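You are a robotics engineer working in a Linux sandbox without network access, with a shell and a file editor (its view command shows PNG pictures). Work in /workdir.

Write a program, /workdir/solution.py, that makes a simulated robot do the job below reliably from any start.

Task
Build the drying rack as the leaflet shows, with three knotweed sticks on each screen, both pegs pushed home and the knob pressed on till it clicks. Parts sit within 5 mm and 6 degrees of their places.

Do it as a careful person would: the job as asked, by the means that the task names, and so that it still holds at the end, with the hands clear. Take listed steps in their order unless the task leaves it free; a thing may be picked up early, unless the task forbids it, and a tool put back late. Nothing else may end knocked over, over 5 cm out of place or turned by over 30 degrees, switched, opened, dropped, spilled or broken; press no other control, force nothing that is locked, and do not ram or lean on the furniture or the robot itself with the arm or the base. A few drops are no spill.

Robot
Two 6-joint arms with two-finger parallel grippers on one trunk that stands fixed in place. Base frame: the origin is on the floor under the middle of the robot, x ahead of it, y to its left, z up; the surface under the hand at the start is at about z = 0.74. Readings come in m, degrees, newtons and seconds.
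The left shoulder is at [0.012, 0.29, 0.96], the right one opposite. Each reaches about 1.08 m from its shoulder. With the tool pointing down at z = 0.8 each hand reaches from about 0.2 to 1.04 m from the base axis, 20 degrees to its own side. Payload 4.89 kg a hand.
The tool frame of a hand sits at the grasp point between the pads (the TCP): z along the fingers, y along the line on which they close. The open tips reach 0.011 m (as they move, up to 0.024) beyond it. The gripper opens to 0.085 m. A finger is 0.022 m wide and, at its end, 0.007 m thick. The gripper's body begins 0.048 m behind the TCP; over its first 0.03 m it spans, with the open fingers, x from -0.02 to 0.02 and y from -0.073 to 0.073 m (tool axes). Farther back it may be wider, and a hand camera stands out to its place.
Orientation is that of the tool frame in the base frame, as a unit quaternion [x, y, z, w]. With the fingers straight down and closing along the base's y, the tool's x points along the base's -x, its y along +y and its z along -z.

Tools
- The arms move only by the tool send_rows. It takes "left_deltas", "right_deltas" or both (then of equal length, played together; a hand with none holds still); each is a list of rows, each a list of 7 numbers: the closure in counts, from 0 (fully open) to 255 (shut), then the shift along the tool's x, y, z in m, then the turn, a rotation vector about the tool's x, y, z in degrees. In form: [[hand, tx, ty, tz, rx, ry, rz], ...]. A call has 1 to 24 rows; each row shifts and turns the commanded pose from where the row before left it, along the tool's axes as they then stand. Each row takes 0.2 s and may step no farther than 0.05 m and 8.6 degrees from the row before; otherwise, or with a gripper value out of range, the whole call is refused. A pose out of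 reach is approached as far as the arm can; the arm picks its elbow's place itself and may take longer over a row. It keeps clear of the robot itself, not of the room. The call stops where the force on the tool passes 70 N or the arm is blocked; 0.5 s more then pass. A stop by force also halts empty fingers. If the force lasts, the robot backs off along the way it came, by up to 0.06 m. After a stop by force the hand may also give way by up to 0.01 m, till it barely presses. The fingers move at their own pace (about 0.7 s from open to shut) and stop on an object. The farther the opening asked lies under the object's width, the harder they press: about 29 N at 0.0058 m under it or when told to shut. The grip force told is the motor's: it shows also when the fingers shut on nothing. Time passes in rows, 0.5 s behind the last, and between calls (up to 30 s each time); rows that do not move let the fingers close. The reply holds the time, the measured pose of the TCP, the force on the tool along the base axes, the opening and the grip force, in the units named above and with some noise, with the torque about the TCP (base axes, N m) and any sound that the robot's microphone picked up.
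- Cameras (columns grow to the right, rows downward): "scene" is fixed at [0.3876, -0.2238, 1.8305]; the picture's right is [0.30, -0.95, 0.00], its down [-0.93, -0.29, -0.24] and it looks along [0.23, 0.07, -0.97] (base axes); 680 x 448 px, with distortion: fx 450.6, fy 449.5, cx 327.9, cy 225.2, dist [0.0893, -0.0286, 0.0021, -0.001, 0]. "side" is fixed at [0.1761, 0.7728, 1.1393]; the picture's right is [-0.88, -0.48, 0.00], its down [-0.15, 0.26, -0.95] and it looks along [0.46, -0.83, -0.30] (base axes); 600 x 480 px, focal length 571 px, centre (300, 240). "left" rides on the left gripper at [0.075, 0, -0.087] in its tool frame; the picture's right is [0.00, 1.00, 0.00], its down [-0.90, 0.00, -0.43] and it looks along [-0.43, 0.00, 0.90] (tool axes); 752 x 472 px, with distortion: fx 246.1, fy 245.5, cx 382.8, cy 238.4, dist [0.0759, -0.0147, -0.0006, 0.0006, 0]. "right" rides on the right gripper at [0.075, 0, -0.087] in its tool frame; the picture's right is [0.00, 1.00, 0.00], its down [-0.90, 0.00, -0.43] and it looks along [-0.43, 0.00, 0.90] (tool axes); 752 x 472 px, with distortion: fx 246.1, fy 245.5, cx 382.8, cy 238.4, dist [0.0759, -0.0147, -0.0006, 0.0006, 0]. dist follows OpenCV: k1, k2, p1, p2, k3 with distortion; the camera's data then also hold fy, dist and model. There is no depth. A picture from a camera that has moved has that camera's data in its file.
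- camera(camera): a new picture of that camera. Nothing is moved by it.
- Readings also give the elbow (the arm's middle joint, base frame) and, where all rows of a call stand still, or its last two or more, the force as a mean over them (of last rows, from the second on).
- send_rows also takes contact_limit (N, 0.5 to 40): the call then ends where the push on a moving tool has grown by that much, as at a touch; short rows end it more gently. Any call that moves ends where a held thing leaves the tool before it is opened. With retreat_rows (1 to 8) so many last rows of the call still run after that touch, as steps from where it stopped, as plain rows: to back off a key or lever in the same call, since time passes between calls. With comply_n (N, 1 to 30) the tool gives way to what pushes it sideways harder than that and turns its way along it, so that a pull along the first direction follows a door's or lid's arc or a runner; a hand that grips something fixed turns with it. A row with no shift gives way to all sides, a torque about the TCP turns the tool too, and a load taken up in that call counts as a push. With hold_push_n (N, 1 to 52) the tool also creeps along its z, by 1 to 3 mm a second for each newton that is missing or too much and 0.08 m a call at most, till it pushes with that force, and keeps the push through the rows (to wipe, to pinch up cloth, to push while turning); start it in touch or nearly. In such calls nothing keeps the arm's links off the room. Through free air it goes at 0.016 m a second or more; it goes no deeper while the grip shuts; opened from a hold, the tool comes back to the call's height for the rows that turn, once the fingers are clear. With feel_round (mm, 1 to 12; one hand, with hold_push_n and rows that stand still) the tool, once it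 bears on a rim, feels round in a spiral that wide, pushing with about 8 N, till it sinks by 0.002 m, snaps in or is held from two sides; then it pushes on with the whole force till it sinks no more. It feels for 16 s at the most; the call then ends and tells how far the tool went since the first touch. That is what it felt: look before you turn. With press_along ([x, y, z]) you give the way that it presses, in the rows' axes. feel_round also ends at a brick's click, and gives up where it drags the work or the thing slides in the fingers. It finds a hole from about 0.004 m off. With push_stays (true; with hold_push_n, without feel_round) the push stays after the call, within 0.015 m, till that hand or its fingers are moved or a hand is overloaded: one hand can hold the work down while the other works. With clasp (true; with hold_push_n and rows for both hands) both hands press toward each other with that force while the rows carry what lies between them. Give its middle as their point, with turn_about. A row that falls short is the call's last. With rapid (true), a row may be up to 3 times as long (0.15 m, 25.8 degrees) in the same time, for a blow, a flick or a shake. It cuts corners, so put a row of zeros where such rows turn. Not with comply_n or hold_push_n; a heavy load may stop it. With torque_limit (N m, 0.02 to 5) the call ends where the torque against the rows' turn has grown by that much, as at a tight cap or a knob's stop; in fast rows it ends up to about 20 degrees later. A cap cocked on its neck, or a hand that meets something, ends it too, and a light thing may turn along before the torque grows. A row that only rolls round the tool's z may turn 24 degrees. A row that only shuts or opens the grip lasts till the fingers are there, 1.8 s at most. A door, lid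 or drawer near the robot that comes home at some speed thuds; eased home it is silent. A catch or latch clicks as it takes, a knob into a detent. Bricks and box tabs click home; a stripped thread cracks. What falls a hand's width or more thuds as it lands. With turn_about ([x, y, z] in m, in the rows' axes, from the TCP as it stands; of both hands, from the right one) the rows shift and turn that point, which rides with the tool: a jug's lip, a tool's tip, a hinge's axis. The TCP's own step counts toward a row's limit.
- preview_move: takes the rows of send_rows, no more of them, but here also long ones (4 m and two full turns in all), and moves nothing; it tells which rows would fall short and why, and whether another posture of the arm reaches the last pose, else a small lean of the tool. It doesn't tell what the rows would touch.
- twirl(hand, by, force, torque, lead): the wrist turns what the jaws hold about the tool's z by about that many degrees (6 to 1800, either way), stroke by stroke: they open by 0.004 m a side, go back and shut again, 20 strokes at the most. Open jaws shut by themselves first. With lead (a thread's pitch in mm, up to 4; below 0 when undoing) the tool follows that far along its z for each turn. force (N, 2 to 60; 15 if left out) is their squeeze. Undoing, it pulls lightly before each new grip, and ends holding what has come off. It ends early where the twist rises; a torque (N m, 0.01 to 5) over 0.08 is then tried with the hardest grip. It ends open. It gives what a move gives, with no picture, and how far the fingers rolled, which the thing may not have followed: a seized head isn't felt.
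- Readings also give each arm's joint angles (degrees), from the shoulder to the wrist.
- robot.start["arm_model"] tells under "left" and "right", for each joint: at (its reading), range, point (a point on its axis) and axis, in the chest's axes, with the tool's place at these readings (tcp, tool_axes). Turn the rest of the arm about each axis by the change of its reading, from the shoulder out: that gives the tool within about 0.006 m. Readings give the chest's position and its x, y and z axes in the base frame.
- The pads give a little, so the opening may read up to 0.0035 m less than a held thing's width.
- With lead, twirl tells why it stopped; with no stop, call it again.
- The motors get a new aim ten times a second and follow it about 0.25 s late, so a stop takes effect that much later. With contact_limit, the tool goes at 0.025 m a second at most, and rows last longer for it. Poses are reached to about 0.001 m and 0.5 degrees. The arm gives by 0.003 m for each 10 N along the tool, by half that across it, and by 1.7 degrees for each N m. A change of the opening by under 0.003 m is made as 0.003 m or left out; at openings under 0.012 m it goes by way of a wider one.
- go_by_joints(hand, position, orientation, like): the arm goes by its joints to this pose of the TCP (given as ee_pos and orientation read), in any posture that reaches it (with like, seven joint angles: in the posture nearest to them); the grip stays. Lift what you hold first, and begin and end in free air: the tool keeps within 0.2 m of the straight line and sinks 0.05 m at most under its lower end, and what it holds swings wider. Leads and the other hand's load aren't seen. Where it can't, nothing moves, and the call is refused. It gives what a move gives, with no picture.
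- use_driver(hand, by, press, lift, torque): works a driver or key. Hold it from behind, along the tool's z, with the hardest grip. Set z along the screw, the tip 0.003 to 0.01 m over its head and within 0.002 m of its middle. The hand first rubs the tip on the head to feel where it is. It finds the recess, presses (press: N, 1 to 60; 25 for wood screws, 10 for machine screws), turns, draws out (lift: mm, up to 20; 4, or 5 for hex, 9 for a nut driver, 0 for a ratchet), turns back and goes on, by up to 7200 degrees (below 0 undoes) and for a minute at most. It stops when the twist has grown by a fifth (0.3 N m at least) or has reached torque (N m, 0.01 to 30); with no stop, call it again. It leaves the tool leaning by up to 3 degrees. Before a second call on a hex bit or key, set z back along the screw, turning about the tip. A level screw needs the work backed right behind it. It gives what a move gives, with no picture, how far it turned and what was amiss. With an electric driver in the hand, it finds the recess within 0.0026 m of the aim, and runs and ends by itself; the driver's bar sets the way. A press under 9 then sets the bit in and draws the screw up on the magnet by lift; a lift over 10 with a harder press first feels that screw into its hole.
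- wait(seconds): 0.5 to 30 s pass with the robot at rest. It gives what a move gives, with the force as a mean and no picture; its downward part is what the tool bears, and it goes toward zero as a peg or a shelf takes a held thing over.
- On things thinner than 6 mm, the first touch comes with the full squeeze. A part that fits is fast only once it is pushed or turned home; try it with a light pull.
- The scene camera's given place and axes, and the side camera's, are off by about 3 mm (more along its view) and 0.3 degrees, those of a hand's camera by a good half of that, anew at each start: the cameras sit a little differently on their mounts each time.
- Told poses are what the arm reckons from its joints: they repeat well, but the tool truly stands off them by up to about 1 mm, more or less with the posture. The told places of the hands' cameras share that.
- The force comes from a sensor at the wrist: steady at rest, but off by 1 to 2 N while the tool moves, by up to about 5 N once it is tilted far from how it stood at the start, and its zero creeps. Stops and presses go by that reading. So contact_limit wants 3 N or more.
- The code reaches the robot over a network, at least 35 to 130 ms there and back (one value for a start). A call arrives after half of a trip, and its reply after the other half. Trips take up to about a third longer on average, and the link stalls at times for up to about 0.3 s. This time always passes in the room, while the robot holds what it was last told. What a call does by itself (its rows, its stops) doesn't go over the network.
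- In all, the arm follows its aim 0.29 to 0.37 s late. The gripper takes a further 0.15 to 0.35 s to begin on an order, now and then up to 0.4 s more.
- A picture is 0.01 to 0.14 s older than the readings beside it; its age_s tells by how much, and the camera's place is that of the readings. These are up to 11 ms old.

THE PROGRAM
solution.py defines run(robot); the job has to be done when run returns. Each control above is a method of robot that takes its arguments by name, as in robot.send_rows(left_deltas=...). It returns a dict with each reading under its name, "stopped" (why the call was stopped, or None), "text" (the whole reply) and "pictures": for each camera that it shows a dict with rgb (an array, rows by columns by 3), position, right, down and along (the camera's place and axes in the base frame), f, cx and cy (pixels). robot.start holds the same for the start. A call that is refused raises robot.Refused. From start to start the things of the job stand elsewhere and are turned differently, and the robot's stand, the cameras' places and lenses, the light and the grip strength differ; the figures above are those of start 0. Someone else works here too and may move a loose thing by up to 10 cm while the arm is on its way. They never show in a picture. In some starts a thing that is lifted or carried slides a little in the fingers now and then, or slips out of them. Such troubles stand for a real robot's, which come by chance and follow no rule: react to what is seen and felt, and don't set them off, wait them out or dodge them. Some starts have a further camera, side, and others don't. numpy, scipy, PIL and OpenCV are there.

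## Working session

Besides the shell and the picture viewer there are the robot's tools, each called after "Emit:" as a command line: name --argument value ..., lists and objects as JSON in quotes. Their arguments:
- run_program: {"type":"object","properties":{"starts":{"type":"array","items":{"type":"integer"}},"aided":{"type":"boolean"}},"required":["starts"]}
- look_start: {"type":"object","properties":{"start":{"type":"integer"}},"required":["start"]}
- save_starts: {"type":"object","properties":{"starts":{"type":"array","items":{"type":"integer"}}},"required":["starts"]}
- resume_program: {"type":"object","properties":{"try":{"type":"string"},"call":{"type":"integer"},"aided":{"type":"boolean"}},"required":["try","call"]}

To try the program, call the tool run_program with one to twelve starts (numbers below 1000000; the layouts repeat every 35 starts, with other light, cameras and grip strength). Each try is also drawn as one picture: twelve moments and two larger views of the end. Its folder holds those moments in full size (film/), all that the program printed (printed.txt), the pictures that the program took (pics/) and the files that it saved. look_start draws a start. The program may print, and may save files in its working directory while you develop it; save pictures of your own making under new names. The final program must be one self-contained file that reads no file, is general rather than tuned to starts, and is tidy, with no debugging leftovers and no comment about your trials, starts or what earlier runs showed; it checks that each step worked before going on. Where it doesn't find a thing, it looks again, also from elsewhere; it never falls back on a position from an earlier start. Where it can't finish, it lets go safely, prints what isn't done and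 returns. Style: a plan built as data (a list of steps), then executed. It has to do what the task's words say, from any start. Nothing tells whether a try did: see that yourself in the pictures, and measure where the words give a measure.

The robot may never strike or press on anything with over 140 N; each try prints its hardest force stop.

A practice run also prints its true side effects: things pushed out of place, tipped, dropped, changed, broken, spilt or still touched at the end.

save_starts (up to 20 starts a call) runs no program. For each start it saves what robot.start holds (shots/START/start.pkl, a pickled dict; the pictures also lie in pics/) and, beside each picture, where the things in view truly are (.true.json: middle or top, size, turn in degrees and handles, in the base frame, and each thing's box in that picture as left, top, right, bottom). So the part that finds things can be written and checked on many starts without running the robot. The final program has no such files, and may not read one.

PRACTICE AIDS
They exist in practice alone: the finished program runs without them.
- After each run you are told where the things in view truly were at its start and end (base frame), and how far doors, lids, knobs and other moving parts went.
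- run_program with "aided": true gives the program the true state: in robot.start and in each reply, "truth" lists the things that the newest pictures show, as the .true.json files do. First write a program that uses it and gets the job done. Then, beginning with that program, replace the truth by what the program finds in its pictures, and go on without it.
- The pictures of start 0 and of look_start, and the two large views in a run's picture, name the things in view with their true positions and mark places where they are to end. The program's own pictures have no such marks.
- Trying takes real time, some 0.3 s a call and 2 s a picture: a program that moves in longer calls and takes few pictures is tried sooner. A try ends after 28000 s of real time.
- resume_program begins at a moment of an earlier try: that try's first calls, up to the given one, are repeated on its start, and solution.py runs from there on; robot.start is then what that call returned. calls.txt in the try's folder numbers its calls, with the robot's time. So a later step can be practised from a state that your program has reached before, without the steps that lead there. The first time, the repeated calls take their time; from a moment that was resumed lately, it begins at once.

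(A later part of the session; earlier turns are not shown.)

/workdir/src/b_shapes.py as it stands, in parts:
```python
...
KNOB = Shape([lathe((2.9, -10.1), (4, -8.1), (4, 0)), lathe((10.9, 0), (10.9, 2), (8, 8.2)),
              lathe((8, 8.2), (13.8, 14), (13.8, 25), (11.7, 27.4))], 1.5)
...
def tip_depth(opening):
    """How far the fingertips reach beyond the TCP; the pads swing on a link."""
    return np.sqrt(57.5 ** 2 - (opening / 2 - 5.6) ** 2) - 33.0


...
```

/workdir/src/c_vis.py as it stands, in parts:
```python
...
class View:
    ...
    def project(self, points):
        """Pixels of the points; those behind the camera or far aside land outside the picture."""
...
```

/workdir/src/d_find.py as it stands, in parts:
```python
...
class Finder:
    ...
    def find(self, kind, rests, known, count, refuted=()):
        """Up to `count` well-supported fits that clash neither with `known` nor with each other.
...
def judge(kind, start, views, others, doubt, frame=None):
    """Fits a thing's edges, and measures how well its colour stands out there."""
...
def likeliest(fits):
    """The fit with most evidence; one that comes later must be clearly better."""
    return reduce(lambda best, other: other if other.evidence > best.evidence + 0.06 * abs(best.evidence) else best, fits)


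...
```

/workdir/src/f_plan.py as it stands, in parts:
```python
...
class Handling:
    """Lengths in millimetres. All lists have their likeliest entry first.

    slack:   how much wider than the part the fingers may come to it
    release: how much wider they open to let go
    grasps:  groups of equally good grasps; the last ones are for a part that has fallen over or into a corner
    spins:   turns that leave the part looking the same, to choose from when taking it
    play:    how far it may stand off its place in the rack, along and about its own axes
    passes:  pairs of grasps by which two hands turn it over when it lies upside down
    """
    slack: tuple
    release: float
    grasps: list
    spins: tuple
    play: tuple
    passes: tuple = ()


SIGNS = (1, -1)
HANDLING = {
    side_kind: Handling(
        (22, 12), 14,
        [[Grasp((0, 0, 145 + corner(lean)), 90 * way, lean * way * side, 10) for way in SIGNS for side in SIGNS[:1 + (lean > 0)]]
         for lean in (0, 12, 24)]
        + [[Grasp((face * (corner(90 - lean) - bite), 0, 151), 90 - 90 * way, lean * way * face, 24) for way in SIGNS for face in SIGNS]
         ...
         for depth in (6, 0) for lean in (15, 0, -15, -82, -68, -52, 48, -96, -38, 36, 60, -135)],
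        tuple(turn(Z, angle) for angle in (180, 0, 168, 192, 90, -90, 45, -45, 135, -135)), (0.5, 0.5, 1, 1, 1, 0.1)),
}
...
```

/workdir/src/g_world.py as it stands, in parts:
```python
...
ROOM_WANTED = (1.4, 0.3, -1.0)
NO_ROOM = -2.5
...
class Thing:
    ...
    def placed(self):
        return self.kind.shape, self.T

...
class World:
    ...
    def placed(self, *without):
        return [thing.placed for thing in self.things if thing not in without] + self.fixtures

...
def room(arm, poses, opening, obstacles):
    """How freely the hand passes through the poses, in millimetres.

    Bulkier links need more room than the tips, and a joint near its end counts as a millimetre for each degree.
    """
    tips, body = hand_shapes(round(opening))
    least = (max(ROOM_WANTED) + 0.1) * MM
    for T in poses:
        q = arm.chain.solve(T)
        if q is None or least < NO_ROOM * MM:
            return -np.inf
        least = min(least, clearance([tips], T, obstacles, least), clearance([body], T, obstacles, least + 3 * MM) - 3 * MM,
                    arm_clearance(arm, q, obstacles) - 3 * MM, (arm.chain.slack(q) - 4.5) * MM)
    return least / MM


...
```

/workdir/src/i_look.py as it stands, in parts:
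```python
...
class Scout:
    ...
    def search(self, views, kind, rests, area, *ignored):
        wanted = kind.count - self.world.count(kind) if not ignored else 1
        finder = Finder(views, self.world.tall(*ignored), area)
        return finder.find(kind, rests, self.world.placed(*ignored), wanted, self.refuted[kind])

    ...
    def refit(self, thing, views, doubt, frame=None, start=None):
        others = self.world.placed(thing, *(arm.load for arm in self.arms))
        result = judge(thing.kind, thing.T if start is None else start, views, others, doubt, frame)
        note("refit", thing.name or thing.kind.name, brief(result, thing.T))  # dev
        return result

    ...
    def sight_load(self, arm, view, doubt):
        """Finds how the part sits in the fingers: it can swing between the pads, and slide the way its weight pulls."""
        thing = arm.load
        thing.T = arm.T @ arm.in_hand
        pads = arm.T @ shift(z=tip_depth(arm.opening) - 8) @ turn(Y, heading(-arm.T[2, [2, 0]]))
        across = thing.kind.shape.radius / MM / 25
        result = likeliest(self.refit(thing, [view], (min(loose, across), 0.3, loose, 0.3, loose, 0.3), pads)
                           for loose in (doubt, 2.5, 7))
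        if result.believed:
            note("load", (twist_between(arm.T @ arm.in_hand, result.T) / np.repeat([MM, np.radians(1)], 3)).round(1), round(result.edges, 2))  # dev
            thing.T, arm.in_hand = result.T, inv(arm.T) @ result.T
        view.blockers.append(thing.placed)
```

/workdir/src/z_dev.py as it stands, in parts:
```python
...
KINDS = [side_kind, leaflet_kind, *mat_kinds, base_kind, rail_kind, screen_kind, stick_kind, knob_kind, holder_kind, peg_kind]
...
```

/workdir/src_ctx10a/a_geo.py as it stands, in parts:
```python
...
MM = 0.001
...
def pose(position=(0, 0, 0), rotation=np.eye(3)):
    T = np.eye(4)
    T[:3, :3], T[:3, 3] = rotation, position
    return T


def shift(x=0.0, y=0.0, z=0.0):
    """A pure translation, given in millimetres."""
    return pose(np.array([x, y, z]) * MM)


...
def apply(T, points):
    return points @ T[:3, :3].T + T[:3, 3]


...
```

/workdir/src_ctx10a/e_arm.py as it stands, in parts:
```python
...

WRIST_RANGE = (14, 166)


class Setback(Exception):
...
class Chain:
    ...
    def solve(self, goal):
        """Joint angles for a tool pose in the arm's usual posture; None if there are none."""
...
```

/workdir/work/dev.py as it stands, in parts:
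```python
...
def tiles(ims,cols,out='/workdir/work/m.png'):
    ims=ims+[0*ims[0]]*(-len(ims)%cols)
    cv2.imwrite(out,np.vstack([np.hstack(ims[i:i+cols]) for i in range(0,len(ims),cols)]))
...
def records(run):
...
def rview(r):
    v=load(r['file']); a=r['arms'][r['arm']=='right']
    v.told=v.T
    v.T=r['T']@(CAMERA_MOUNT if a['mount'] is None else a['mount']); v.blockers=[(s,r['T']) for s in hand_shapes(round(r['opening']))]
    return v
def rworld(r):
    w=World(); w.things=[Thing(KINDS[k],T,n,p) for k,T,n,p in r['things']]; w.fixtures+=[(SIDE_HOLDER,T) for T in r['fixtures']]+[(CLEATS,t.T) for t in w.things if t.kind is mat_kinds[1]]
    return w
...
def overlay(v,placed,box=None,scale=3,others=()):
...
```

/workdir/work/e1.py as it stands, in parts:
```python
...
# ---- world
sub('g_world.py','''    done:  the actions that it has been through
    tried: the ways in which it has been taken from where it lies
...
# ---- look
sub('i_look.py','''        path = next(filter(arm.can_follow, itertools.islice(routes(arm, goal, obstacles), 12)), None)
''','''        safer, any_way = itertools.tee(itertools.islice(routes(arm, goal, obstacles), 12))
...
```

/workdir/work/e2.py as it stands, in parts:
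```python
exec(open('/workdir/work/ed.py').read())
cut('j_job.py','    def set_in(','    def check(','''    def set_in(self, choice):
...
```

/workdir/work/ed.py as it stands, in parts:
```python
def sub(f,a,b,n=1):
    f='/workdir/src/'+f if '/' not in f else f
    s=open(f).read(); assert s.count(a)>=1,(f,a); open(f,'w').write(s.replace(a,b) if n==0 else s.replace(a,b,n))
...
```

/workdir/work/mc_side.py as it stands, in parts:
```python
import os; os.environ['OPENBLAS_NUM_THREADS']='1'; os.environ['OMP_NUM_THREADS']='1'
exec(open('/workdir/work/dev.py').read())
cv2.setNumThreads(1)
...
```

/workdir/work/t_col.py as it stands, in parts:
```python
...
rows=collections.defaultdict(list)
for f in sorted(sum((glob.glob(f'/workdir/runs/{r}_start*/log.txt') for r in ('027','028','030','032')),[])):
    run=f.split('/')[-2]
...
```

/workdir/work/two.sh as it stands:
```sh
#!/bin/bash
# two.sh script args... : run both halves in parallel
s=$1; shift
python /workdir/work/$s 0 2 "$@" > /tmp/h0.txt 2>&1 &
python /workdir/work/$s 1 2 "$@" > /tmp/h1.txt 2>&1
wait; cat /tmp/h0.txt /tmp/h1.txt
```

```bash
cd /workdir; python - <<'E'
exec(open('/workdir/work/ed.py').read())
sub('e_arm.py','''WRIST_RANGE = (14, 166)
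''','''WRIST_RANGE = (14, 166)
OFF_OTHER_SHOULDER = 0.4
''')
sub('g_world.py','''    least = (max(ROOM_WANTED) + 0.1) * MM
    for T in poses:
        q = arm.chain.solve(T)
        if q is None or least < NO_ROOM * MM:''','''    least, other_shoulder = (max(ROOM_WANTED) + 0.1) * MM, arm.chain.points[0] * (1, -1, 1)
    for T in poses:
        q = arm.chain.solve(T)
        if q is None or least < NO_ROOM * MM or np.linalg.norm(T[:3, 3] - other_shoulder) < OFF_OTHER_SHOULDER:''')
E
awk -F'[][]' '$2>=425 && $2<=486' runs/032_start406/log.txt | grep -v " pic " | cut -c1-190 | head -110
```

```text
[425] rack e0.48 c0.00 n541 at [716.5, -177.2, 771.4] h177.7 d[-0.6, -0.1, -0.6] r[0.1, 0.1, 0.1]
[425] refit second side e0.46 c0.96 n201 at [650.2, -174.6, 771.8] h-2.3 d[0.0, -0.1, -0.2] r[0.0, 0.1, -0.0]
[425] refit peg e0.51 c0.97 n95 at [635.3, -174.3, 929.5] h-2.7 d[-0.1, -0.2, 0.2] r[-0.7, -1.4, -0.4]
[425] refit peg e0.55 c0.93 n84 at [632.8, -174.2, 931.7] h-2.6 d[-2.6, -0.1, 2.4] r[-0.5, 0.6, -0.3]
[425] check fit the second peg True [-0.1 -0.2  0.2 -0.6 -1.4 -0.4]
[425] STEP push home the second peg cpu 120 real 1313
[426]   mv l 1  t 695.0 [614.2, -173.4, 999.0] err [-0.4, -0.2, -0.0] 0.04 F [0.7, 0.7, -1.2] w 73.6 M [-0.09, 0.08, -0.03] 
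[428]   mv l 14  t 698.6 [643.2, -174.8, 1008.4] err [0.3, -0.3, -0.2] 0.19 F [0.1, 0.5, -0.6] w 73.6 M [-0.08, 0.01, 0.01] 
[429] rack e0.47 c0.00 n649 at [716.5, -177.3, 770.4] h177.8 d[-0.0, -0.1, -1.6] r[0.1, 0.1, 0.1]
[429] refit second side e0.51 c0.74 n102 at [650.4, -174.5, 771.9] h-2.2 d[0.3, 0.3, -0.1] r[-0.0, 0.1, 0.0]
[430]   mv l 1  t 699.7 [643.1, -173.6, 984.1] err [-0.2, 0.4, 0.4] 0.24 F [-0.3, 0.6, 0.2] w 73.6 M [-0.09, -0.05, 0.0] 
[431]   mv l 1 {'contact_limit': 6} t 701.4 [643.3, -173.9, 959.0] err [0.1, 0.2, 0.3] 0.24 F [0.2, 0.5, -0.3] w 73.6 M [-0.09, 0.04, 0.02] 
[432]   mv l 1  t 707.1 [643.2, -173.9, 959.1] err [-0.1, 0.1, 0.3] 0.26 F [-0.2, 0.4, -0.2] w 25.9 M [-0.07, 0.06, -0.01] 
[432] pinched 25.9
[433]   mv l 1  t 708.4 [643.3, -173.8, 958.7] err [0.1, 0.2, -0.2] 0.46 F [0.3, 0.5, -0.7] w 50.6 M [-0.07, 0.04, 0.01] 
[434]   mv l 2  t 709.5 [643.0, -173.8, 1008.8] err [-0.2, -0.0, 0.1] 0.11 F [0.3, 0.6, -0.6] w 50.6 M [-0.08, 0.04, -0.01] 
[435] rack e0.46 c0.00 n655 at [716.3, -177.4, 770.6] h177.8 d[-0.2, -0.1, -1.4] r[0.1, 0.1, -0.0]
[435] refit second side e0.51 c0.70 n102 at [650.2, -174.8, 772.0] h-2.1 d[0.2, 0.0, -0.0] r[0.0, 0.1, 0.1]
[435] refit second peg e0.49 c0.80 n118 at [645.2, -174.2, 929.3] h-1.7 d[-0.2, 0.4, -0.1] r[0.5, -0.8, 0.4]
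[435] refit second peg e0.51 c0.80 n103 at [645.3, -174.8, 928.7] h-0.1 d[-0.1, -0.2, -0.7] r[-0.7, -2.7, 2.0]
[435] check push home the second peg True [-0.3  0.4 -0.1  0.5 -0.8  0.4]
[435] STEP fit the knob cpu 121 real 1345
[435] choice left wanted 1.4 rank 4 0 -68 spin 1 opening 43.6 seat 0
[436]   mv l 1  t 711.8 [643.1, -173.9, 1008.8] err [-0.0, -0.1, 0.1] 0.04 F [0.1, 0.4, -0.6] w 43.2 M [-0.06, 0.01, -0.01] 
[438]   mv l 24  t 717.5 [696.1, 43.5, 1010.8] err [0.2, -0.4, 0.9] 0.27 F [-0.5, 0.7, -0.2] w 43.2 M [-0.09, -0.06, 0.01] 
[439]   mv l 24  t 723.0 [667.3, 245.9, 1010.1] err [-0.4, -0.1, 0.2] 0.11 F [-1.3, 0.2, 0.9] w 43.2 M [-0.03, -0.22, 0.01] 
[440]   mv l 24  t 728.4 [603.8, 369.6, 815.1] err [0.7, 0.1, 1.0] 0.14 F [-1.5, 0.5, 0.4] w 43.2 M [-0.05, -0.21, 0.02] 
[441] refit knob e0.62 c0.59 n114 at [554.3, 379.3, 755.5] h169.0 d[0.2, 1.2, -0.5] r[0.2, 0.3, 0.5]
[441] refit knob e0.62 c0.59 n115 at [554.2, 379.3, 755.5] h166.5 d[0.1, 1.1, -0.5] r[0.6, 0.5, 0.6]
[441] refit knob e0.34 c0.62 n179 at [583.2, 372.3, 756.1] h-13.3 d[29.1, -5.9, 0.1] r[0.2, -0.3, 175.0]
[441] located e0.62 c0.59 n114 at [554.3, 379.3, 755.5] h169.0 d[0.2, 1.2, -0.5] r[0.2, 0.3, 0.5]
[441] settled e0.00 c0.00 n0 at [555.4, 379.1, 756.2] h170.5 d[1.1, -0.2, 0.7] r[-0.2, -0.3, 0.0]
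[442]   mv l 1  t 729.9 [593.0, 373.5, 792.0] err [0.1, 0.6, -0.2] 0.15 F [-0.7, 0.6, 0.9] w 43.2 M [-0.07, -0.16, 0.05] 
[443]   mv l 1 {'contact_limit': 6} t 731.6 [581.4, 375.1, 770.7] err [0.1, 0.3, 0.5] 0.14 F [-0.9, 0.7, 0.6] w 43.2 M [-0.09, -0.16, 0.05] 
[444]   mv l 1  t 733.8 [581.5, 375.1, 771.0] err [0.1, 0.2, 0.7] 0.09 F [-1.4, 0.9, 0.8] w 27.5 M [-0.12, -0.23, 0.07] 
[445]   mv l 2  t 734.8 [582.2, 375.4, 820.8] err [0.7, 0.3, -0.2] 0.0 F [-1.5, 1.1, -0.4] w 27.5 M [-0.13, -0.18, 0.05] 
[446] refit knob e0.66 c0.52 n76 at [556.3, 379.8, 805.8] h170.7 d[0.0, -0.0, -1.0] r[-0.1, -0.2, -0.1]
[446] refit knob e0.66 c0.52 n76 at [556.1, 379.8, 805.7] h170.7 d[-0.1, -0.0, -1.1] r[-0.1, -0.4, -0.0]
[446] refit knob e0.66 c0.52 n76 at [556.1, 379.8, 805.7] h170.7 d[-0.2, -0.0, -1.2] r[-0.1, -0.5, -0.0]
[446] load [ 1.  -0.   0.1  0.1 -0.2 -0. ] 0.66
[448]   mv l 24  t 740.9 [716.9, -160.0, 1013.7] err [-0.1, -0.1, -1.5] 0.08 F [0.1, 1.4, -0.6] w 27.5 M [-0.19, -0.11, -0.11] 
[449]   mv l 2  t 742.0 [716.9, -159.8, 983.9] err [-0.1, 0.1, -1.3] 0.08 F [0.1, 0.8, 0.2] w 27.5 M [-0.02, -0.1, -0.09] 
[450] refit knob e0.46 c0.67 n77 at [716.1, -177.4, 959.2] h-92.2 d[-0.2, -0.0, -0.0] r[0.0, -0.0, -0.0]
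[450] refit knob e0.46 c0.68 n77 at [716.1, -177.4, 959.0] h-92.2 d[-0.2, -0.0, -0.3] r[0.6, -0.1, -0.0]
[450] refit knob e0.45 c0.71 n80 at [716.5, -178.4, 957.7] h-92.1 d[0.3, -1.1, -1.6] r[-4.9, 0.1, 0.0]
[450] load [ 1.1  0.3 -1.6  0.1 -4.9  0. ] 0.45
[450] rack e0.47 c0.00 n248 at [716.3, -178.6, 771.4] h177.7 d[0.0, -1.2, -0.6] r[0.1, 0.0, -0.1]
[450] refit rail e0.38 c0.39 n149 at [716.3, -178.5, 913.3] h177.8 d[-0.0, 0.0, -0.2] r[0.1, 0.0, 0.1]
[450] hole e0.88 c0.00 n44 at [716.3, -178.5, 925.5] h177.7 d[0.0, 0.1, -0.0] r[0.0, 0.0, -0.0]
[451]   mv l 1 {'contact_limit': 4} t 743.7 [716.4, -162.4, 967.8] err [-0.3, -0.2, -0.5] 0.35 F [0.4, 1.2, -0.3] w 27.5 M [-0.14, -0.1, -0.11] 
[452] refit knob e0.43 c0.68 n73 at [715.8, -179.5, 940.4] h-92.1 d[-0.1, -0.9, 0.3] r[-0.1, -0.0, -0.0]
[452] refit knob e0.44 c0.68 n73 at [715.7, -179.9, 940.5] h-92.1 d[-0.2, -1.3, 0.5] r[-1.2, 0.1, 0.0]
[452] refit knob e0.44 c0.67 n72 at [715.7, -180.1, 940.5] h-92.1 d[-0.2, -1.5, 0.5] r[-2.1, 0.1, 0.0]
[452] load [ 1.  -0.1  0.4  0.  -0.1 -0. ] 0.43
[452] rack e0.48 c0.00 n264 at [716.2, -178.3, 771.2] h177.8 d[-0.1, 0.3, -0.8] r[0.1, -0.0, 0.1]
[452] refit rail e0.39 c0.46 n145 at [716.2, -178.2, 913.3] h177.9 d[0.0, 0.1, -0.2] r[0.0, 0.0, 0.1]
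[452] hole e0.00 c0.00 n0 at [716.2, -178.2, 925.3] h177.9 d[0.0, 0.0, 0.0] r[-0.0, -0.0, 0.0]
[453]   mv l 1 {'contact_limit': 4} t 745.0 [717.4, -161.0, 967.9] err [0.7, 0.1, 0.1] 0.27 F [0.5, 0.9, 0.1] w 27.5 M [-0.07, -0.1, -0.13] 
[454]   mv l 8 {'contact_limit': 4} t 746.6 [716.5, -161.4, 963.8] err [-0.2, -0.3, 11.0] 0.29 F [0.7, 1.0, 1.2] w 27.5 M [-0.14, -0.08, -0.15] STOP stopped in row 5 (left hand): the force o
[454] seated [ 9.9  0.2 -4.7 -0.1 -0.5  5.1]
[455]   mv l 1 {'contact_limit': 12} t 747.5 [717.6, -161.2, 967.9] err [0.9, -0.1, 0.1] 0.35 F [0.1, 1.2, -0.5] w 27.5 M [-0.15, -0.1, -0.1] 
[456] refit knob e0.45 c0.69 n72 at [716.9, -178.5, 940.4] h-92.2 d[-0.1, -0.2, -0.0] r[-0.1, -0.0, -0.0]
[456] refit knob e0.45 c0.69 n72 at [716.8, -178.9, 940.0] h-92.2 d[-0.1, -0.6, -0.4] r[-0.7, 0.0, -0.0]
[456] refit knob e0.44 c0.69 n72 at [716.8, -179.0, 940.0] h-92.2 d[-0.1, -0.7, -0.4] r[-1.1, 0.0, 0.0]
[456] load [ 0.2 -0.1 -0.   0.  -0.1 -0. ] 0.45
[456] rack e0.47 c0.00 n276 at [716.4, -178.5, 771.3] h177.8 d[0.2, -0.2, -0.7] r[0.1, 0.0, -0.0]
[456] refit rail e0.41 c0.48 n157 at [716.5, -178.4, 913.4] h177.9 d[0.1, 0.1, -0.1] r[-0.0, 0.0, 0.2]
[456] hole e0.00 c0.00 n0 at [716.5, -178.4, 925.4] h177.9 d[0.0, 0.0, 0.0] r[-0.0, 0.0, -0.0]
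[457]   mv l 1 {'contact_limit': 4} t 748.8 [717.6, -161.2, 967.7] err [0.5, -0.1, -0.2] 0.38 F [0.3, 1.3, -0.7] w 27.5 M [-0.2, -0.09, -0.12] 
[458]   mv l 8 {'contact_limit': 4} t 750.4 [716.7, -161.2, 963.8] err [-0.4, -0.1, 10.9] 0.33 F [0.1, 1.2, 0.4] w 27.5 M [-0.22, -0.12, -0.07] STOP stopped in row 5 (left hand): the force o
[458] seated [ 9.7  0.4 -4.9  5.4  0.4  2.3]
[459]   mv l 1 {'contact_limit': 12} t 751.2 [717.1, -160.9, 968.0] err [0.0, 0.2, 0.1] 0.46 F [0.1, 1.0, -1.2] w 27.5 M [-0.24, -0.1, -0.09] 
[460] refit knob e0.44 c0.68 n72 at [716.3, -178.1, 940.3] h-92.2 d[-0.0, -0.0, -0.1] r[-0.0, -0.0, -0.0]
[460] refit knob e0.44 c0.68 n72 at [716.3, -178.5, 939.9] h-92.2 d[-0.1, -0.4, -0.5] r[-0.7, 0.0, 0.0]
[460] refit knob e0.44 c0.68 n72 at [716.3, -178.6, 939.8] h-92.2 d[-0.1, -0.6, -0.6] r[-1.0, 0.0, 0.0]
[460] load [ 0.  -0.  -0.1  0.  -0.  -0. ] 0.44
[460] rack e0.46 c0.00 n272 at [716.5, -178.2, 771.3] h177.8 d[0.1, 0.2, -0.7] r[0.0, -0.0, -0.0]
[460] refit rail e0.40 c0.47 n157 at [716.6, -178.2, 913.4] h177.9 d[0.1, 0.1, -0.1] r[-0.0, 0.0, 0.1]
[460] hole e0.00 c0.00 n0 at [716.6, -178.1, 925.4] h177.9 d[0.0, 0.0, 0.0] r[-0.0, -0.0, -0.0]
[461]   mv l 1 {'contact_limit': 4} t 752.5 [717.0, -162.1, 967.8] err [-0.2, 0.2, -0.2] 0.46 F [-0.1, 1.0, -0.8] w 27.5 M [-0.2, -0.11, -0.07] 
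[462]   mv l 8 {'contact_limit': 4} t 754.1 [717.1, -162.1, 963.7] err [-0.0, 0.2, 10.7] 0.3 F [0.3, 0.4, 1.4] w 27.5 M [-0.11, -0.1, -0.12] STOP stopped in row 5 (left hand): the force on t
[462] seated [ 9.4  0.1 -5.1  0.6  0.9  5.1]
[463]   mv l 1 {'contact_limit': 12} t 755.0 [718.0, -160.9, 967.5] err [0.8, -0.1, -0.5] 0.48 F [0.4, 0.6, -0.9] w 27.5 M [-0.17, -0.1, -0.14] 
[464] refit knob e0.45 c0.68 n72 at [717.4, -178.2, 939.8] h-91.8 d[-0.0, -0.1, -0.1] r[-0.0, -0.0, -0.0]
[464] refit knob e0.45 c0.69 n73 at [717.3, -178.5, 939.4] h-91.8 d[-0.0, -0.4, -0.4] r[-0.6, 0.0, 0.0]
[464] refit knob e0.45 c0.69 n73 at [717.3, -178.6, 939.2] h-91.8 d[-0.0, -0.5, -0.6] r[-0.6, 0.0, 0.0]
[464] load [ 0.1 -0.  -0.1  0.  -0.  -0. ] 0.45
[464] rack e0.46 c0.00 n280 at [716.6, -178.3, 771.2] h177.8 d[0.1, -0.1, -0.8] r[0.1, 0.0, 0.0]
[464] refit rail e0.39 c0.43 n157 at [716.7, -178.3, 913.4] h177.9 d[0.1, 0.1, -0.1] r[-0.0, 0.0, 0.1]
[464] hole e0.00 c0.00 n0 at [716.7, -178.3, 925.4] h177.9 d[0.0, 0.0, 0.0] r[0.0, 0.0, 0.0]
[465]   mv l 1 {'contact_limit': 4} t 756.3 [717.5, -159.9, 968.1] err [0.2, -0.5, 0.1] 0.29 F [0.6, 1.6, -0.7] w 27.5 M [-0.21, -0.07, -0.16] 
[466]   mv l 8 {'contact_limit': 4} t 757.9 [717.5, -159.6, 964.0] err [0.2, -0.2, 11.0] 0.29 F [0.6, 0.7, -0.1] w 27.5 M [-0.2, -0.08, -0.13] STOP stopped in row 5 (left hand): the force on
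[466] seated [ 9.8 -0.2 -4.9  2.7 -1.  -4.2]
[467]   mv l 1 {'contact_limit': 12} t 758.8 [717.6, -160.7, 968.0] err [0.3, 0.2, -0.0] 0.38 F [0.7, 0.9, -0.7] w 27.5 M [-0.17, -0.07, -0.17] 
[468] refit knob e0.45 c0.67 n72 at [716.8, -178.0, 940.2] h-92.4 d[-0.0, -0.0, -0.1] r[-0.0, -0.0, -0.0]
[468] refit knob e0.45 c0.68 n73 at [716.7, -178.2, 939.8] h-92.4 d[-0.1, -0.2, -0.5] r[-0.0, -0.0, -0.0]
[468] refit knob e0.46 c0.68 n74 at [716.7, -178.3, 939.7] h-92.4 d[-0.1, -0.3, -0.6] r[-0.0, -0.0, -0.0]
[468] load [ 0.3 -0.1 -0.6  0.  -0.  -0. ] 0.46
[468] rack e0.47 c0.00 n287 at [716.3, -178.3, 771.2] h177.7 d[-0.3, 0.0, -0.8] r[0.1, 0.0, -0.1]
[468] refit rail e0.39 c0.44 n154 at [716.4, -178.2, 913.3] h177.9 d[0.1, 0.1, -0.2] r[-0.0, 0.0, 0.1]
[468] hole e0.00 c0.00 n0 at [716.3, -178.3, 925.5] h177.7 d[0.0, 0.0, 0.0] r[0.0, 0.0, -0.0]
[469]   mv l 1 {'contact_limit': 4} t 760.1 [715.4, -160.2, 968.7] err [-0.1, 0.4, -0.1] 0.23 F [-0.3, 1.2, -0.5] w 27.5 M [-0.16, -0.14, -0.04] 
[470]   mv l 8 {'contact_limit': 4} t 761.7 [715.2, -160.2, 963.7] err [-0.3, 0.4, 9.9] 0.29 F [0.6, 0.4, 0.1] w 27.5 M [-0.17, -0.1, -0.12] STOP stopped in row 5 (left hand): the force on t
[470] seated [ 8.6  0.3 -4.9 -0.7 -1.4  4.7]
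[471]   mv l 1 {'contact_limit': 12} t 762.6 [717.7, -160.8, 968.9] err [0.7, -0.1, 0.1] 0.22 F [0.1, 1.5, -0.2] w 27.5 M [-0.14, -0.11, -0.08] 
[472] refit knob e0.46 c0.67 n73 at [716.8, -178.5, 940.6] h-92.4 d[-0.0, -0.1, 0.0] r[0.0, -0.0, -0.0]
[472] refit knob e0.46 c0.66 n73 at [716.7, -178.4, 941.2] h-92.4 d[-0.2, 0.0, 0.6] r[0.2, -0.0, -0.0]
[472] refit knob e0.45 c0.66 n73 at [716.8, -178.4, 940.9] h-92.4 d[-0.1, 0.0, 0.4] r[0.2, -0.0, -0.0]
[472] load [ 0.1 -0.   0.   0.   0.  -0. ] 0.46
[472] rack e0.47 c0.00 n279 at [716.4, -178.1, 771.1] h177.7 d[0.2, 0.2, -0.9] r[0.1, 0.0, -0.0]
```

```bash
cd /workdir; grep -n "KNOB" src/b_shapes.py; cat > work/k5.py <<'E'
exec(open('/workdir/work/dev.py').read())
ims=[]
for a in sys.argv[1:]:
    run,c=a.split(':'); A=records(run); r=A[int(c)]; v=rview(r); w=rworld(r); k=[t for t in w.things if t.kind is knob_kind][0]
    arm=r['arms'][r['arm']=='right']
    T=r['T']@arm['in_hand'] if arm['load'] is not None else k.T
    p=v.project(apply(T,KNOB.middle)).astype(int); bx=(p[0]-55,p[1]-55,p[0]+55,p[1]+55)
    for pl in ([],[(KNOB,T)]):
        im=overlay(v,pl,bx,360/110); cv2.putText(im,a[4:],(3,20),0,0.6,(0,0,255),2); ims.append(cv2.resize(im,(360,360)))
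tiles(ims,4)
E
python work/k5.py 032_start406:441 032_start406:446 032_start406:450 032_start406:452
```

```text
50:KNOB = Shape([lathe((2.9, -10.1), (4, -8.1), (4, 0)), lathe((10.9, 0), (10.9, 2), (8, 8.2)),
52:KNOB_HOLDER = Shape(plate(15, 15, (0, 12), [(0, 4.6, 4.6)]), 2)
```

View /workdir/work/m.png

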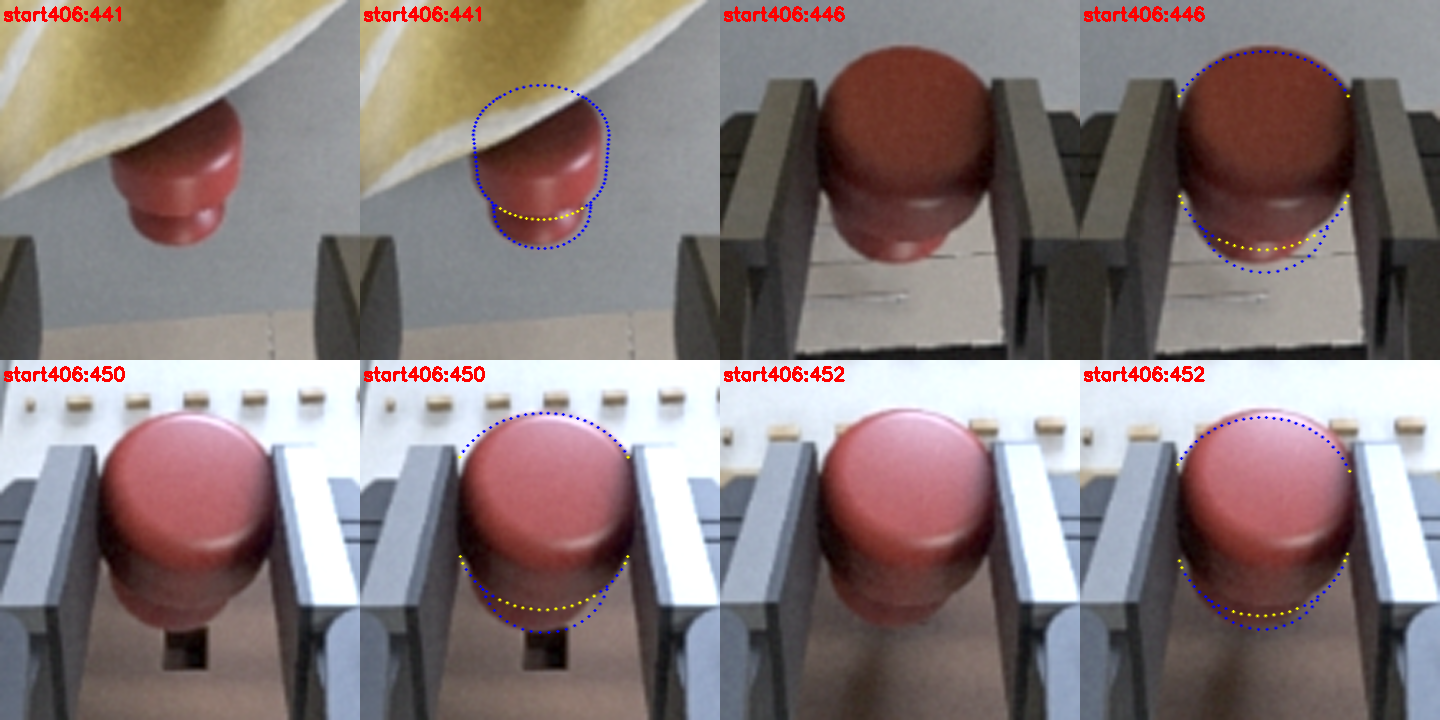

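```bash
cd /workdir; cat > work/k6.py <<'E'
exec(open('/workdir/work/dev.py').read())
import re
k,n=int(sys.argv[1]),int(sys.argv[2])
runs=sorted(sum((glob.glob(f'/workdir/runs/{r}_start*') for r in ('027','028','030','032')),[]))[k::n]
for d in runs:
    run=d.split('/')[-1]; A=records(run); out=[]; first=None
    log=open(d+'/log.txt').read(); part=log[log.find('STEP fit the knob'):] if 'STEP fit the knob' in log else ''
    tries=len(re.findall('seated',part)); lean=re.search(r'rank \d+ 0 (-?\d+)',part)
    for c in sorted(A):
        r=A[c]; a=r['arms'][r['arm']=='right']
        if a['load'] is None or KINDS[r['things'][a['load']][0]] is not knob_kind: continue
        if first is None: first=a['in_hand']
        if len(out)>=3: break
        v=rview(r); w=rworld(r); t=w.things[a['load']]; T=r['T']@first
        pads=r['T']@shift(z=tip_depth(r['opening'])-8)
        pads=pose(apply(T,np.array([0,0,0.018])),pads[:3,:3])
        res=[judge(knob_kind,T,[v],w.placed(t),(1,0.3,1,wob,3,wob),pads) for wob in (0.3,4)]
        tips=[(inv(r['T'])@f.T@shift(z=-10))[:3,3]*1000-(first@shift(z=-10))[:3,3]*1000 for f in res]
        out.append(f"y{tips[1][1]:+.1f} x{np.linalg.norm((tips[1]-tips[0])[[0,2]]):.1f} e{res[0].edges:.2f}>{res[1].edges:.2f}")
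    if out: print(run,'lean',lean and lean[1],'tries',tries,' | '.join(out),flush=True)
E
work/two.sh k6.py
```

```text
027_start143 lean None tries 1 y+0.2 x0.0 e0.84>0.84 | y+0.2 x0.0 e0.76>0.77 | y+0.1 x0.0 e0.59>0.59
027_start149 lean None tries 1 y-0.1 x0.0 e0.77>0.77 | y-0.0 x0.0 e0.70>0.69 | y+0.4 x0.0 e0.61>0.61
027_start151 lean None tries 1 y+0.2 x0.0 e0.84>0.84 | y+0.2 x0.0 e0.89>0.89 | y+0.2 x0.0 e0.83>0.84
027_start171 lean None tries 1 y+0.1 x0.0 e0.85>0.85 | y-0.2 x0.1 e0.71>0.70 | y+0.0 x0.0 e0.60>0.60
028_start194 lean 48 tries 6 y+0.5 x0.1 e0.86>0.87 | y-0.5 x0.1 e0.91>0.91 | y-0.5 x0.0 e0.84>0.84
028_start197 lean 15 tries 1 y+0.2 x0.0 e0.78>0.79 | y+0.1 x0.0 e0.72>0.72 | y+0.2 x0.0 e0.60>0.60
028_start199 lean 48 tries 1 y+0.2 x0.0 e0.74>0.74 | y+0.0 x0.0 e0.85>0.85 | y-0.1 x0.1 e0.83>0.83
028_start202 lean -82 tries 1 y+0.1 x0.0 e0.85>0.85 | y+0.2 x0.0 e0.68>0.68 | y+0.5 x0.0 e0.60>0.61
028_start204 lean 48 tries 1 y+0.0 x0.0 e0.91>0.91 | y-0.0 x0.0 e0.91>0.91 | y+0.0 x0.0 e0.81>0.81
028_start207 lean 15 tries 1 y-0.0 x0.0 e0.84>0.84 | y+0.1 x0.0 e0.75>0.75 | y-0.3 x0.0 e0.58>0.58
030_start300 lean -82 tries 5 y-0.1 x0.0 e0.83>0.83 | y-2.3 x0.2 e0.49>0.59 | y-2.0 x0.5 e0.43>0.51
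030_start302 lean 15 tries 92 y-0.1 x0.0 e0.84>0.84 | y-0.0 x0.0 e0.70>0.70 | y-0.1 x0.0 e0.58>0.58
030_start304 lean -68 tries 1 y+0.2 x0.0 e0.83>0.83 | y+0.5 x0.0 e0.62>0.62 | y+0.6 x0.0 e0.61>0.61
030_start308 lean -82 tries 1 y-0.0 x0.0 e0.79>0.79 | y+0.1 x0.0 e0.66>0.67 | y+0.5 x0.0 e0.57>0.59
032_start400 lean -68 tries 1 y+0.1 x0.0 e0.71>0.71 | y+0.1 x0.0 e0.50>0.50 | y+0.2 x0.0 e0.53>0.53
032_start402 lean 15 tries 1 y+0.0 x0.0 e0.85>0.85 | y-0.1 x0.0 e0.77>0.77 | y-0.4 x0.1 e0.63>0.63
032_start404 lean -68 tries 1 y-0.6 x0.1 e0.87>0.88 | y-0.7 x0.0 e0.93>0.95 | y-0.7 x0.2 e0.82>0.83
032_start406 lean -68 tries 9 y-3.3 x0.4 e0.66>0.79 | y-3.3 x0.6 e0.45>0.57 | y-3.4 x0.7 e0.42>0.52
032_start410 lean -82 tries 1 y-0.0 x0.0 e0.74>0.74 | y+0.0 x0.0 e0.72>0.72 | y-0.3 x0.0 e0.59>0.59
027_start148 lean None tries 1 y-0.1 x0.0 e0.83>0.83 | y+0.1 x0.0 e0.72>0.73 | y-0.0 x0.0 e0.63>0.63
027_start150 lean None tries 1 y-0.1 x0.0 e0.86>0.86 | y-0.0 x0.0 e0.72>0.72 | y+0.3 x0.0 e0.61>0.62
027_start152 lean None tries 3 y+0.3 x0.1 e0.77>0.77 | y+0.5 x0.1 e0.62>0.61 | y+0.8 x0.1 e0.55>0.57
027_start158 lean None tries 1 y+0.2 x0.0 e0.82>0.82 | y+0.2 x0.0 e0.74>0.74 | y-0.1 x0.0 e0.58>0.58
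028_start198 lean -82 tries 1 y+0.0 x0.0 e0.80>0.80 | y+0.3 x0.0 e0.61>0.62 | y+0.3 x0.0 e0.55>0.55
028_start201 lean 15 tries 1 y-0.0 x0.0 e0.86>0.86 | y-0.2 x0.0 e0.78>0.78 | y-0.4 x0.0 e0.62>0.62
028_start205 lean 15 tries 1 y-0.1 x0.0 e0.84>0.85 | y-0.2 x0.0 e0.69>0.69 | y-0.3 x0.0 e0.60>0.60
028_start209 lean 48 tries 1 y-0.1 x0.1 e0.89>0.89 | y-0.1 x0.0 e0.85>0.85 | y-0.1 x0.0 e0.83>0.83
030_start303 lean -82 tries 1 y+0.0 x0.0 e0.70>0.70 | y+0.6 x0.1 e0.59>0.59 | y+0.5 x0.0 e0.57>0.59
030_start305 lean -82 tries 3 y-0.0 x0.0 e0.77>0.76 | y-0.0 x0.0 e0.77>0.77 | y-0.1 x0.0 e0.80>0.80
030_start307 lean -82 tries 1 y+0.1 x0.0 e0.83>0.83 | y+0.2 x0.0 e0.68>0.68 | y+0.4 x0.0 e0.59>0.60
030_start309 lean -68 tries 1 y-0.1 x0.0 e0.76>0.76 | y+0.2 x0.0 e0.48>0.48 | y-0.0 x0.1 e0.48>0.47
030_start311 lean 15 tries 1 y+0.1 x0.0 e0.85>0.85 | y-0.1 x0.0 e0.72>0.72 | y-0.2 x0.0 e0.60>0.61
032_start401 lean -68 tries 1 y-0.1 x0.0 e0.54>0.54 | y+0.2 x0.0 e0.65>0.65 | y-0.3 x0.0 e0.61>0.60
032_start403 lean 15 tries 1 y+0.2 x0.0 e0.84>0.84 | y+0.2 x0.0 e0.74>0.74 | y+0.1 x0.0 e0.61>0.61
032_start405 lean -82 tries 1 y+0.1 x0.0 e0.85>0.85 | y+0.1 x0.1 e0.72>0.71 | y+0.9 x0.2 e0.56>0.58
032_start409 lean -68 tries 1 y+0.6 x0.0 e0.83>0.82 | y+1.0 x0.0 e0.63>0.64 | y+0.9 x0.1 e0.61>0.62
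032_start411 lean 15 tries 1 y-0.1 x0.0 e0.85>0.85 | y-0.2 x0.0 e0.69>0.70 | y-0.1 x0.0 e0.59>0.59
```

```bash
cd /workdir; python - <<'E'
exec(open('/workdir/work/ed.py').read())
sub('f_plan.py','''    passes:  pairs of grasps by which two hands turn it over when it lies upside down
''','''    passes:  pairs of grasps by which two hands turn it over when it lies upside down
    askew:   the degrees by which it may sit askew between the pads
''')
sub('f_plan.py','''    passes: tuple = ()
''','''    passes: tuple = ()
    askew: float = 0.3
''')
sub('f_plan.py','''(0.5, 0.5, 1, 1, 1, 0.1)),''','''(0.5, 0.5, 1, 1, 1, 0.1), askew=4),''')
sub('i_look.py','''        across = thing.kind.shape.radius / MM / 25
        result = likeliest(self.refit(thing, [view], (min(loose, across), 0.3, loose, 0.3, loose, 0.3), pads)
                           for loose in (doubt, 2.5, 7))''','''        across, askew = thing.kind.shape.radius / MM / 25, HANDLING[thing.kind].askew
        result = likeliest(self.refit(thing, [view], (min(loose, across), 0.3, loose, skew, loose, skew), pads)
                           for loose, skew in ((doubt, 0.3), (2.5, askew), (7, askew)))''')
E
cat work/build.py; for r in 028_start194 030_start305 027_start152; do echo $r; sed -n '/STEP fit the knob/,$p' runs/$r/log.txt | grep -E "seated|SETB|load|hole|check|choice" | cut -c1-120 | head -24; done
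```

```text
import sys,glob,json,re
final='final' in sys.argv
out=''
for f in sorted(glob.glob('/workdir/src/*.py')):
    if final and 'z_dev' in f: continue
    s=open(f).read()
    if final: s=''.join(l for l in s.splitlines(True) if not l.rstrip().endswith('# dev'))
    out+=s
compile(out,'solution.py','exec')
open('/workdir/solution.py','w').write(out)
json.dump(dict(a.split('=',1) for a in sys.argv[1:] if '=' in a),open('/workdir/work/dev.json','w'))
print('built',len(out.splitlines()),'lines', 'final' if final else 'dev')
028_start194
[436] choice left wanted 1.4 rank 16 0 48 spin 3 opening 43.6 seat 1
[448] load [ 0.  -0.3 -0.9 -0.2 -0.7  0. ] 0.86
[452] load [-0.   0.6 -0.4  0.4  0.1 -0. ] 0.9
[454] load [-0.   0.   0.   0.2  0.   0. ] 0.84
[456] seated [-7.4  0.  -7.2  0.7 -2.2  0.4]
[458] load [-0.1 -0.1  0.3 -0.   0.3  0. ] 0.82
[460] seated [-7.4 -0.1 -7.   0.5 -2.6 -1.4]
[462] load [-0.1 -0.   0.1 -0.   0.3  0. ] 0.78
[464] seated [-7.5 -0.5 -7.4 -1.5 -1.4 -4.3]
[466] load [-0.2  0.1  0.2  0.1  0.5 -0. ] 0.75
[468] seated [-7.6  1.2 -7.3 -0.8 -4.  -4.3]
[470] load [-0.2 -0.1  0.2 -0.   0.5  0. ] 0.76
[472] seated [-7.8  0.  -7.  -2.6 -1.7  0.7]
[474] load [-1.5 -0.  -0.1  0.   3.3 -0. ] 0.78
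[476] seated [-1.6 -0.6 -1.8  3.1  4.6  2.5]
[479] check fit the knob True [ 0.1  0.3  1.5  0.1 -0.2 -0.4]
[492] check press on the knob True [-0.   0.   0.5  0.3  0.1 -0.2]
030_start305
[421] choice left wanted 0.3 rank 3 0 -82 spin 1 opening 34.6 seat 4
[431] load [ 0.3  0.1 -0.  -0.   0.2  0. ] 0.77
[431] SETBACK fit the knob the knob sits badly in the fingers
[434] load [ 0. -0. -0. -0.  0.  0.] 0.78
[436] load [ 0. -0.  0.  0.  0.  0.] 0.8
[438] seated [ 0.2 -0.  -0.4  1.7  7.4 -0.6]
[440] choice left wanted 0.3 rank 3 0 -82 spin 1 opening 34.6 seat 4
[452] load [ 1.   0.   0.5 -0.   0.2  0. ] 0.81
[452] SETBACK fit the knob the knob sits badly in the fingers
[455] load [-0.  -0.   0.  -0.   0.1  0. ] 0.84
[457] load [ 0. -0.  0.  0.  0.  0.] 0.82
[459] seated [ 0.7  0.1  0.2  7.  -4.1 -1. ]
[461] choice left wanted 1.4 rank 3 0 -82 spin 1 opening 43.6 seat 4
[470] load [ 0.1  0.1 -0.2  0.   0.   0. ] 0.8
[474] load [ 0.1 -0.   0.  -0.  -0.1  0. ] 0.75
[474] hole e0.85 c0.00 n69 at [734.4, -99.2, 925.5] h176.9 d[-0.1, 0.1, -0.0] r[0.0, -0.0, 0.0]
[476] load [-0.  0.  0.  0.  0.  0.] 0.63
[476] hole e0.81 c0.00 n52 at [734.0, -98.9, 925.4] h176.7 d[-0.1, 0.1, 0.0] r[0.0, -0.0, 0.0]
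[478] seated [ 3.4  0.2 -0.8  2.7 -5.1 -2.6]
[481] check fit the knob True [ 0.  -0.2  1.8 -0.   0.3  0.3]
[495] check press on the knob True [-0.1 -0.1  0.3 -0.9  0.   0. ]
027_start152
[417] choice left wanted 1.4 grasp 3 spin 1 opening 44 seat 4
[430] load [ 0.8 -0.1 -0.1 -0.1 -0.4 -0. ] 0.77
[435] load [ 0.  -0.  -0.1 -0.1  0.  -0. ] 0.62
[437] load [-0.  -0.  -0.  -0.1  0.1  0. ] 0.56
[437] SETBACK fit the knob the knob sits badly in the fingers
[445] choice left wanted 1.4 grasp 4 spin 0 opening 44 seat 1
[455] load [-1.4 -0.1 -0.7 -0.  -1.2  0. ] 0.86
[459] load [-0.3 -0.   0.1  0.   0.1  0. ] 0.93
[461] load [-0.1  0.   0.  -0.   0.  -0. ] 0.82
[463] seated [-7.6  0.1 -7.1 -1.6 -5.7 -2.3]
[465] load [-0.1 -0.   0.  -0.   0.2  0. ] 0.81
[467] seated [-7.3 -0.6 -7.2 -0.6  2.   0.7]
[469] load [-1.7 -0.   0.   0.   3.5  0. ] 0.81
[471] seated [-1.1  0.5 -1.1  1.9 -0.8 -2.6]
[474] check fit the knob True [ 0.1  0.1  1.5 -0.8 -0.3  0.3]
[488] check press on the knob True [-0.2  0.1  0.2  0.3  0.4  0. ]
```

```bash
cd /workdir; cp -r src src_ctx11a; python work/build.py drops=side,screen,rail,knob,peg,side,screen ndrops=1
```

```text
built 2486 lines dev
```

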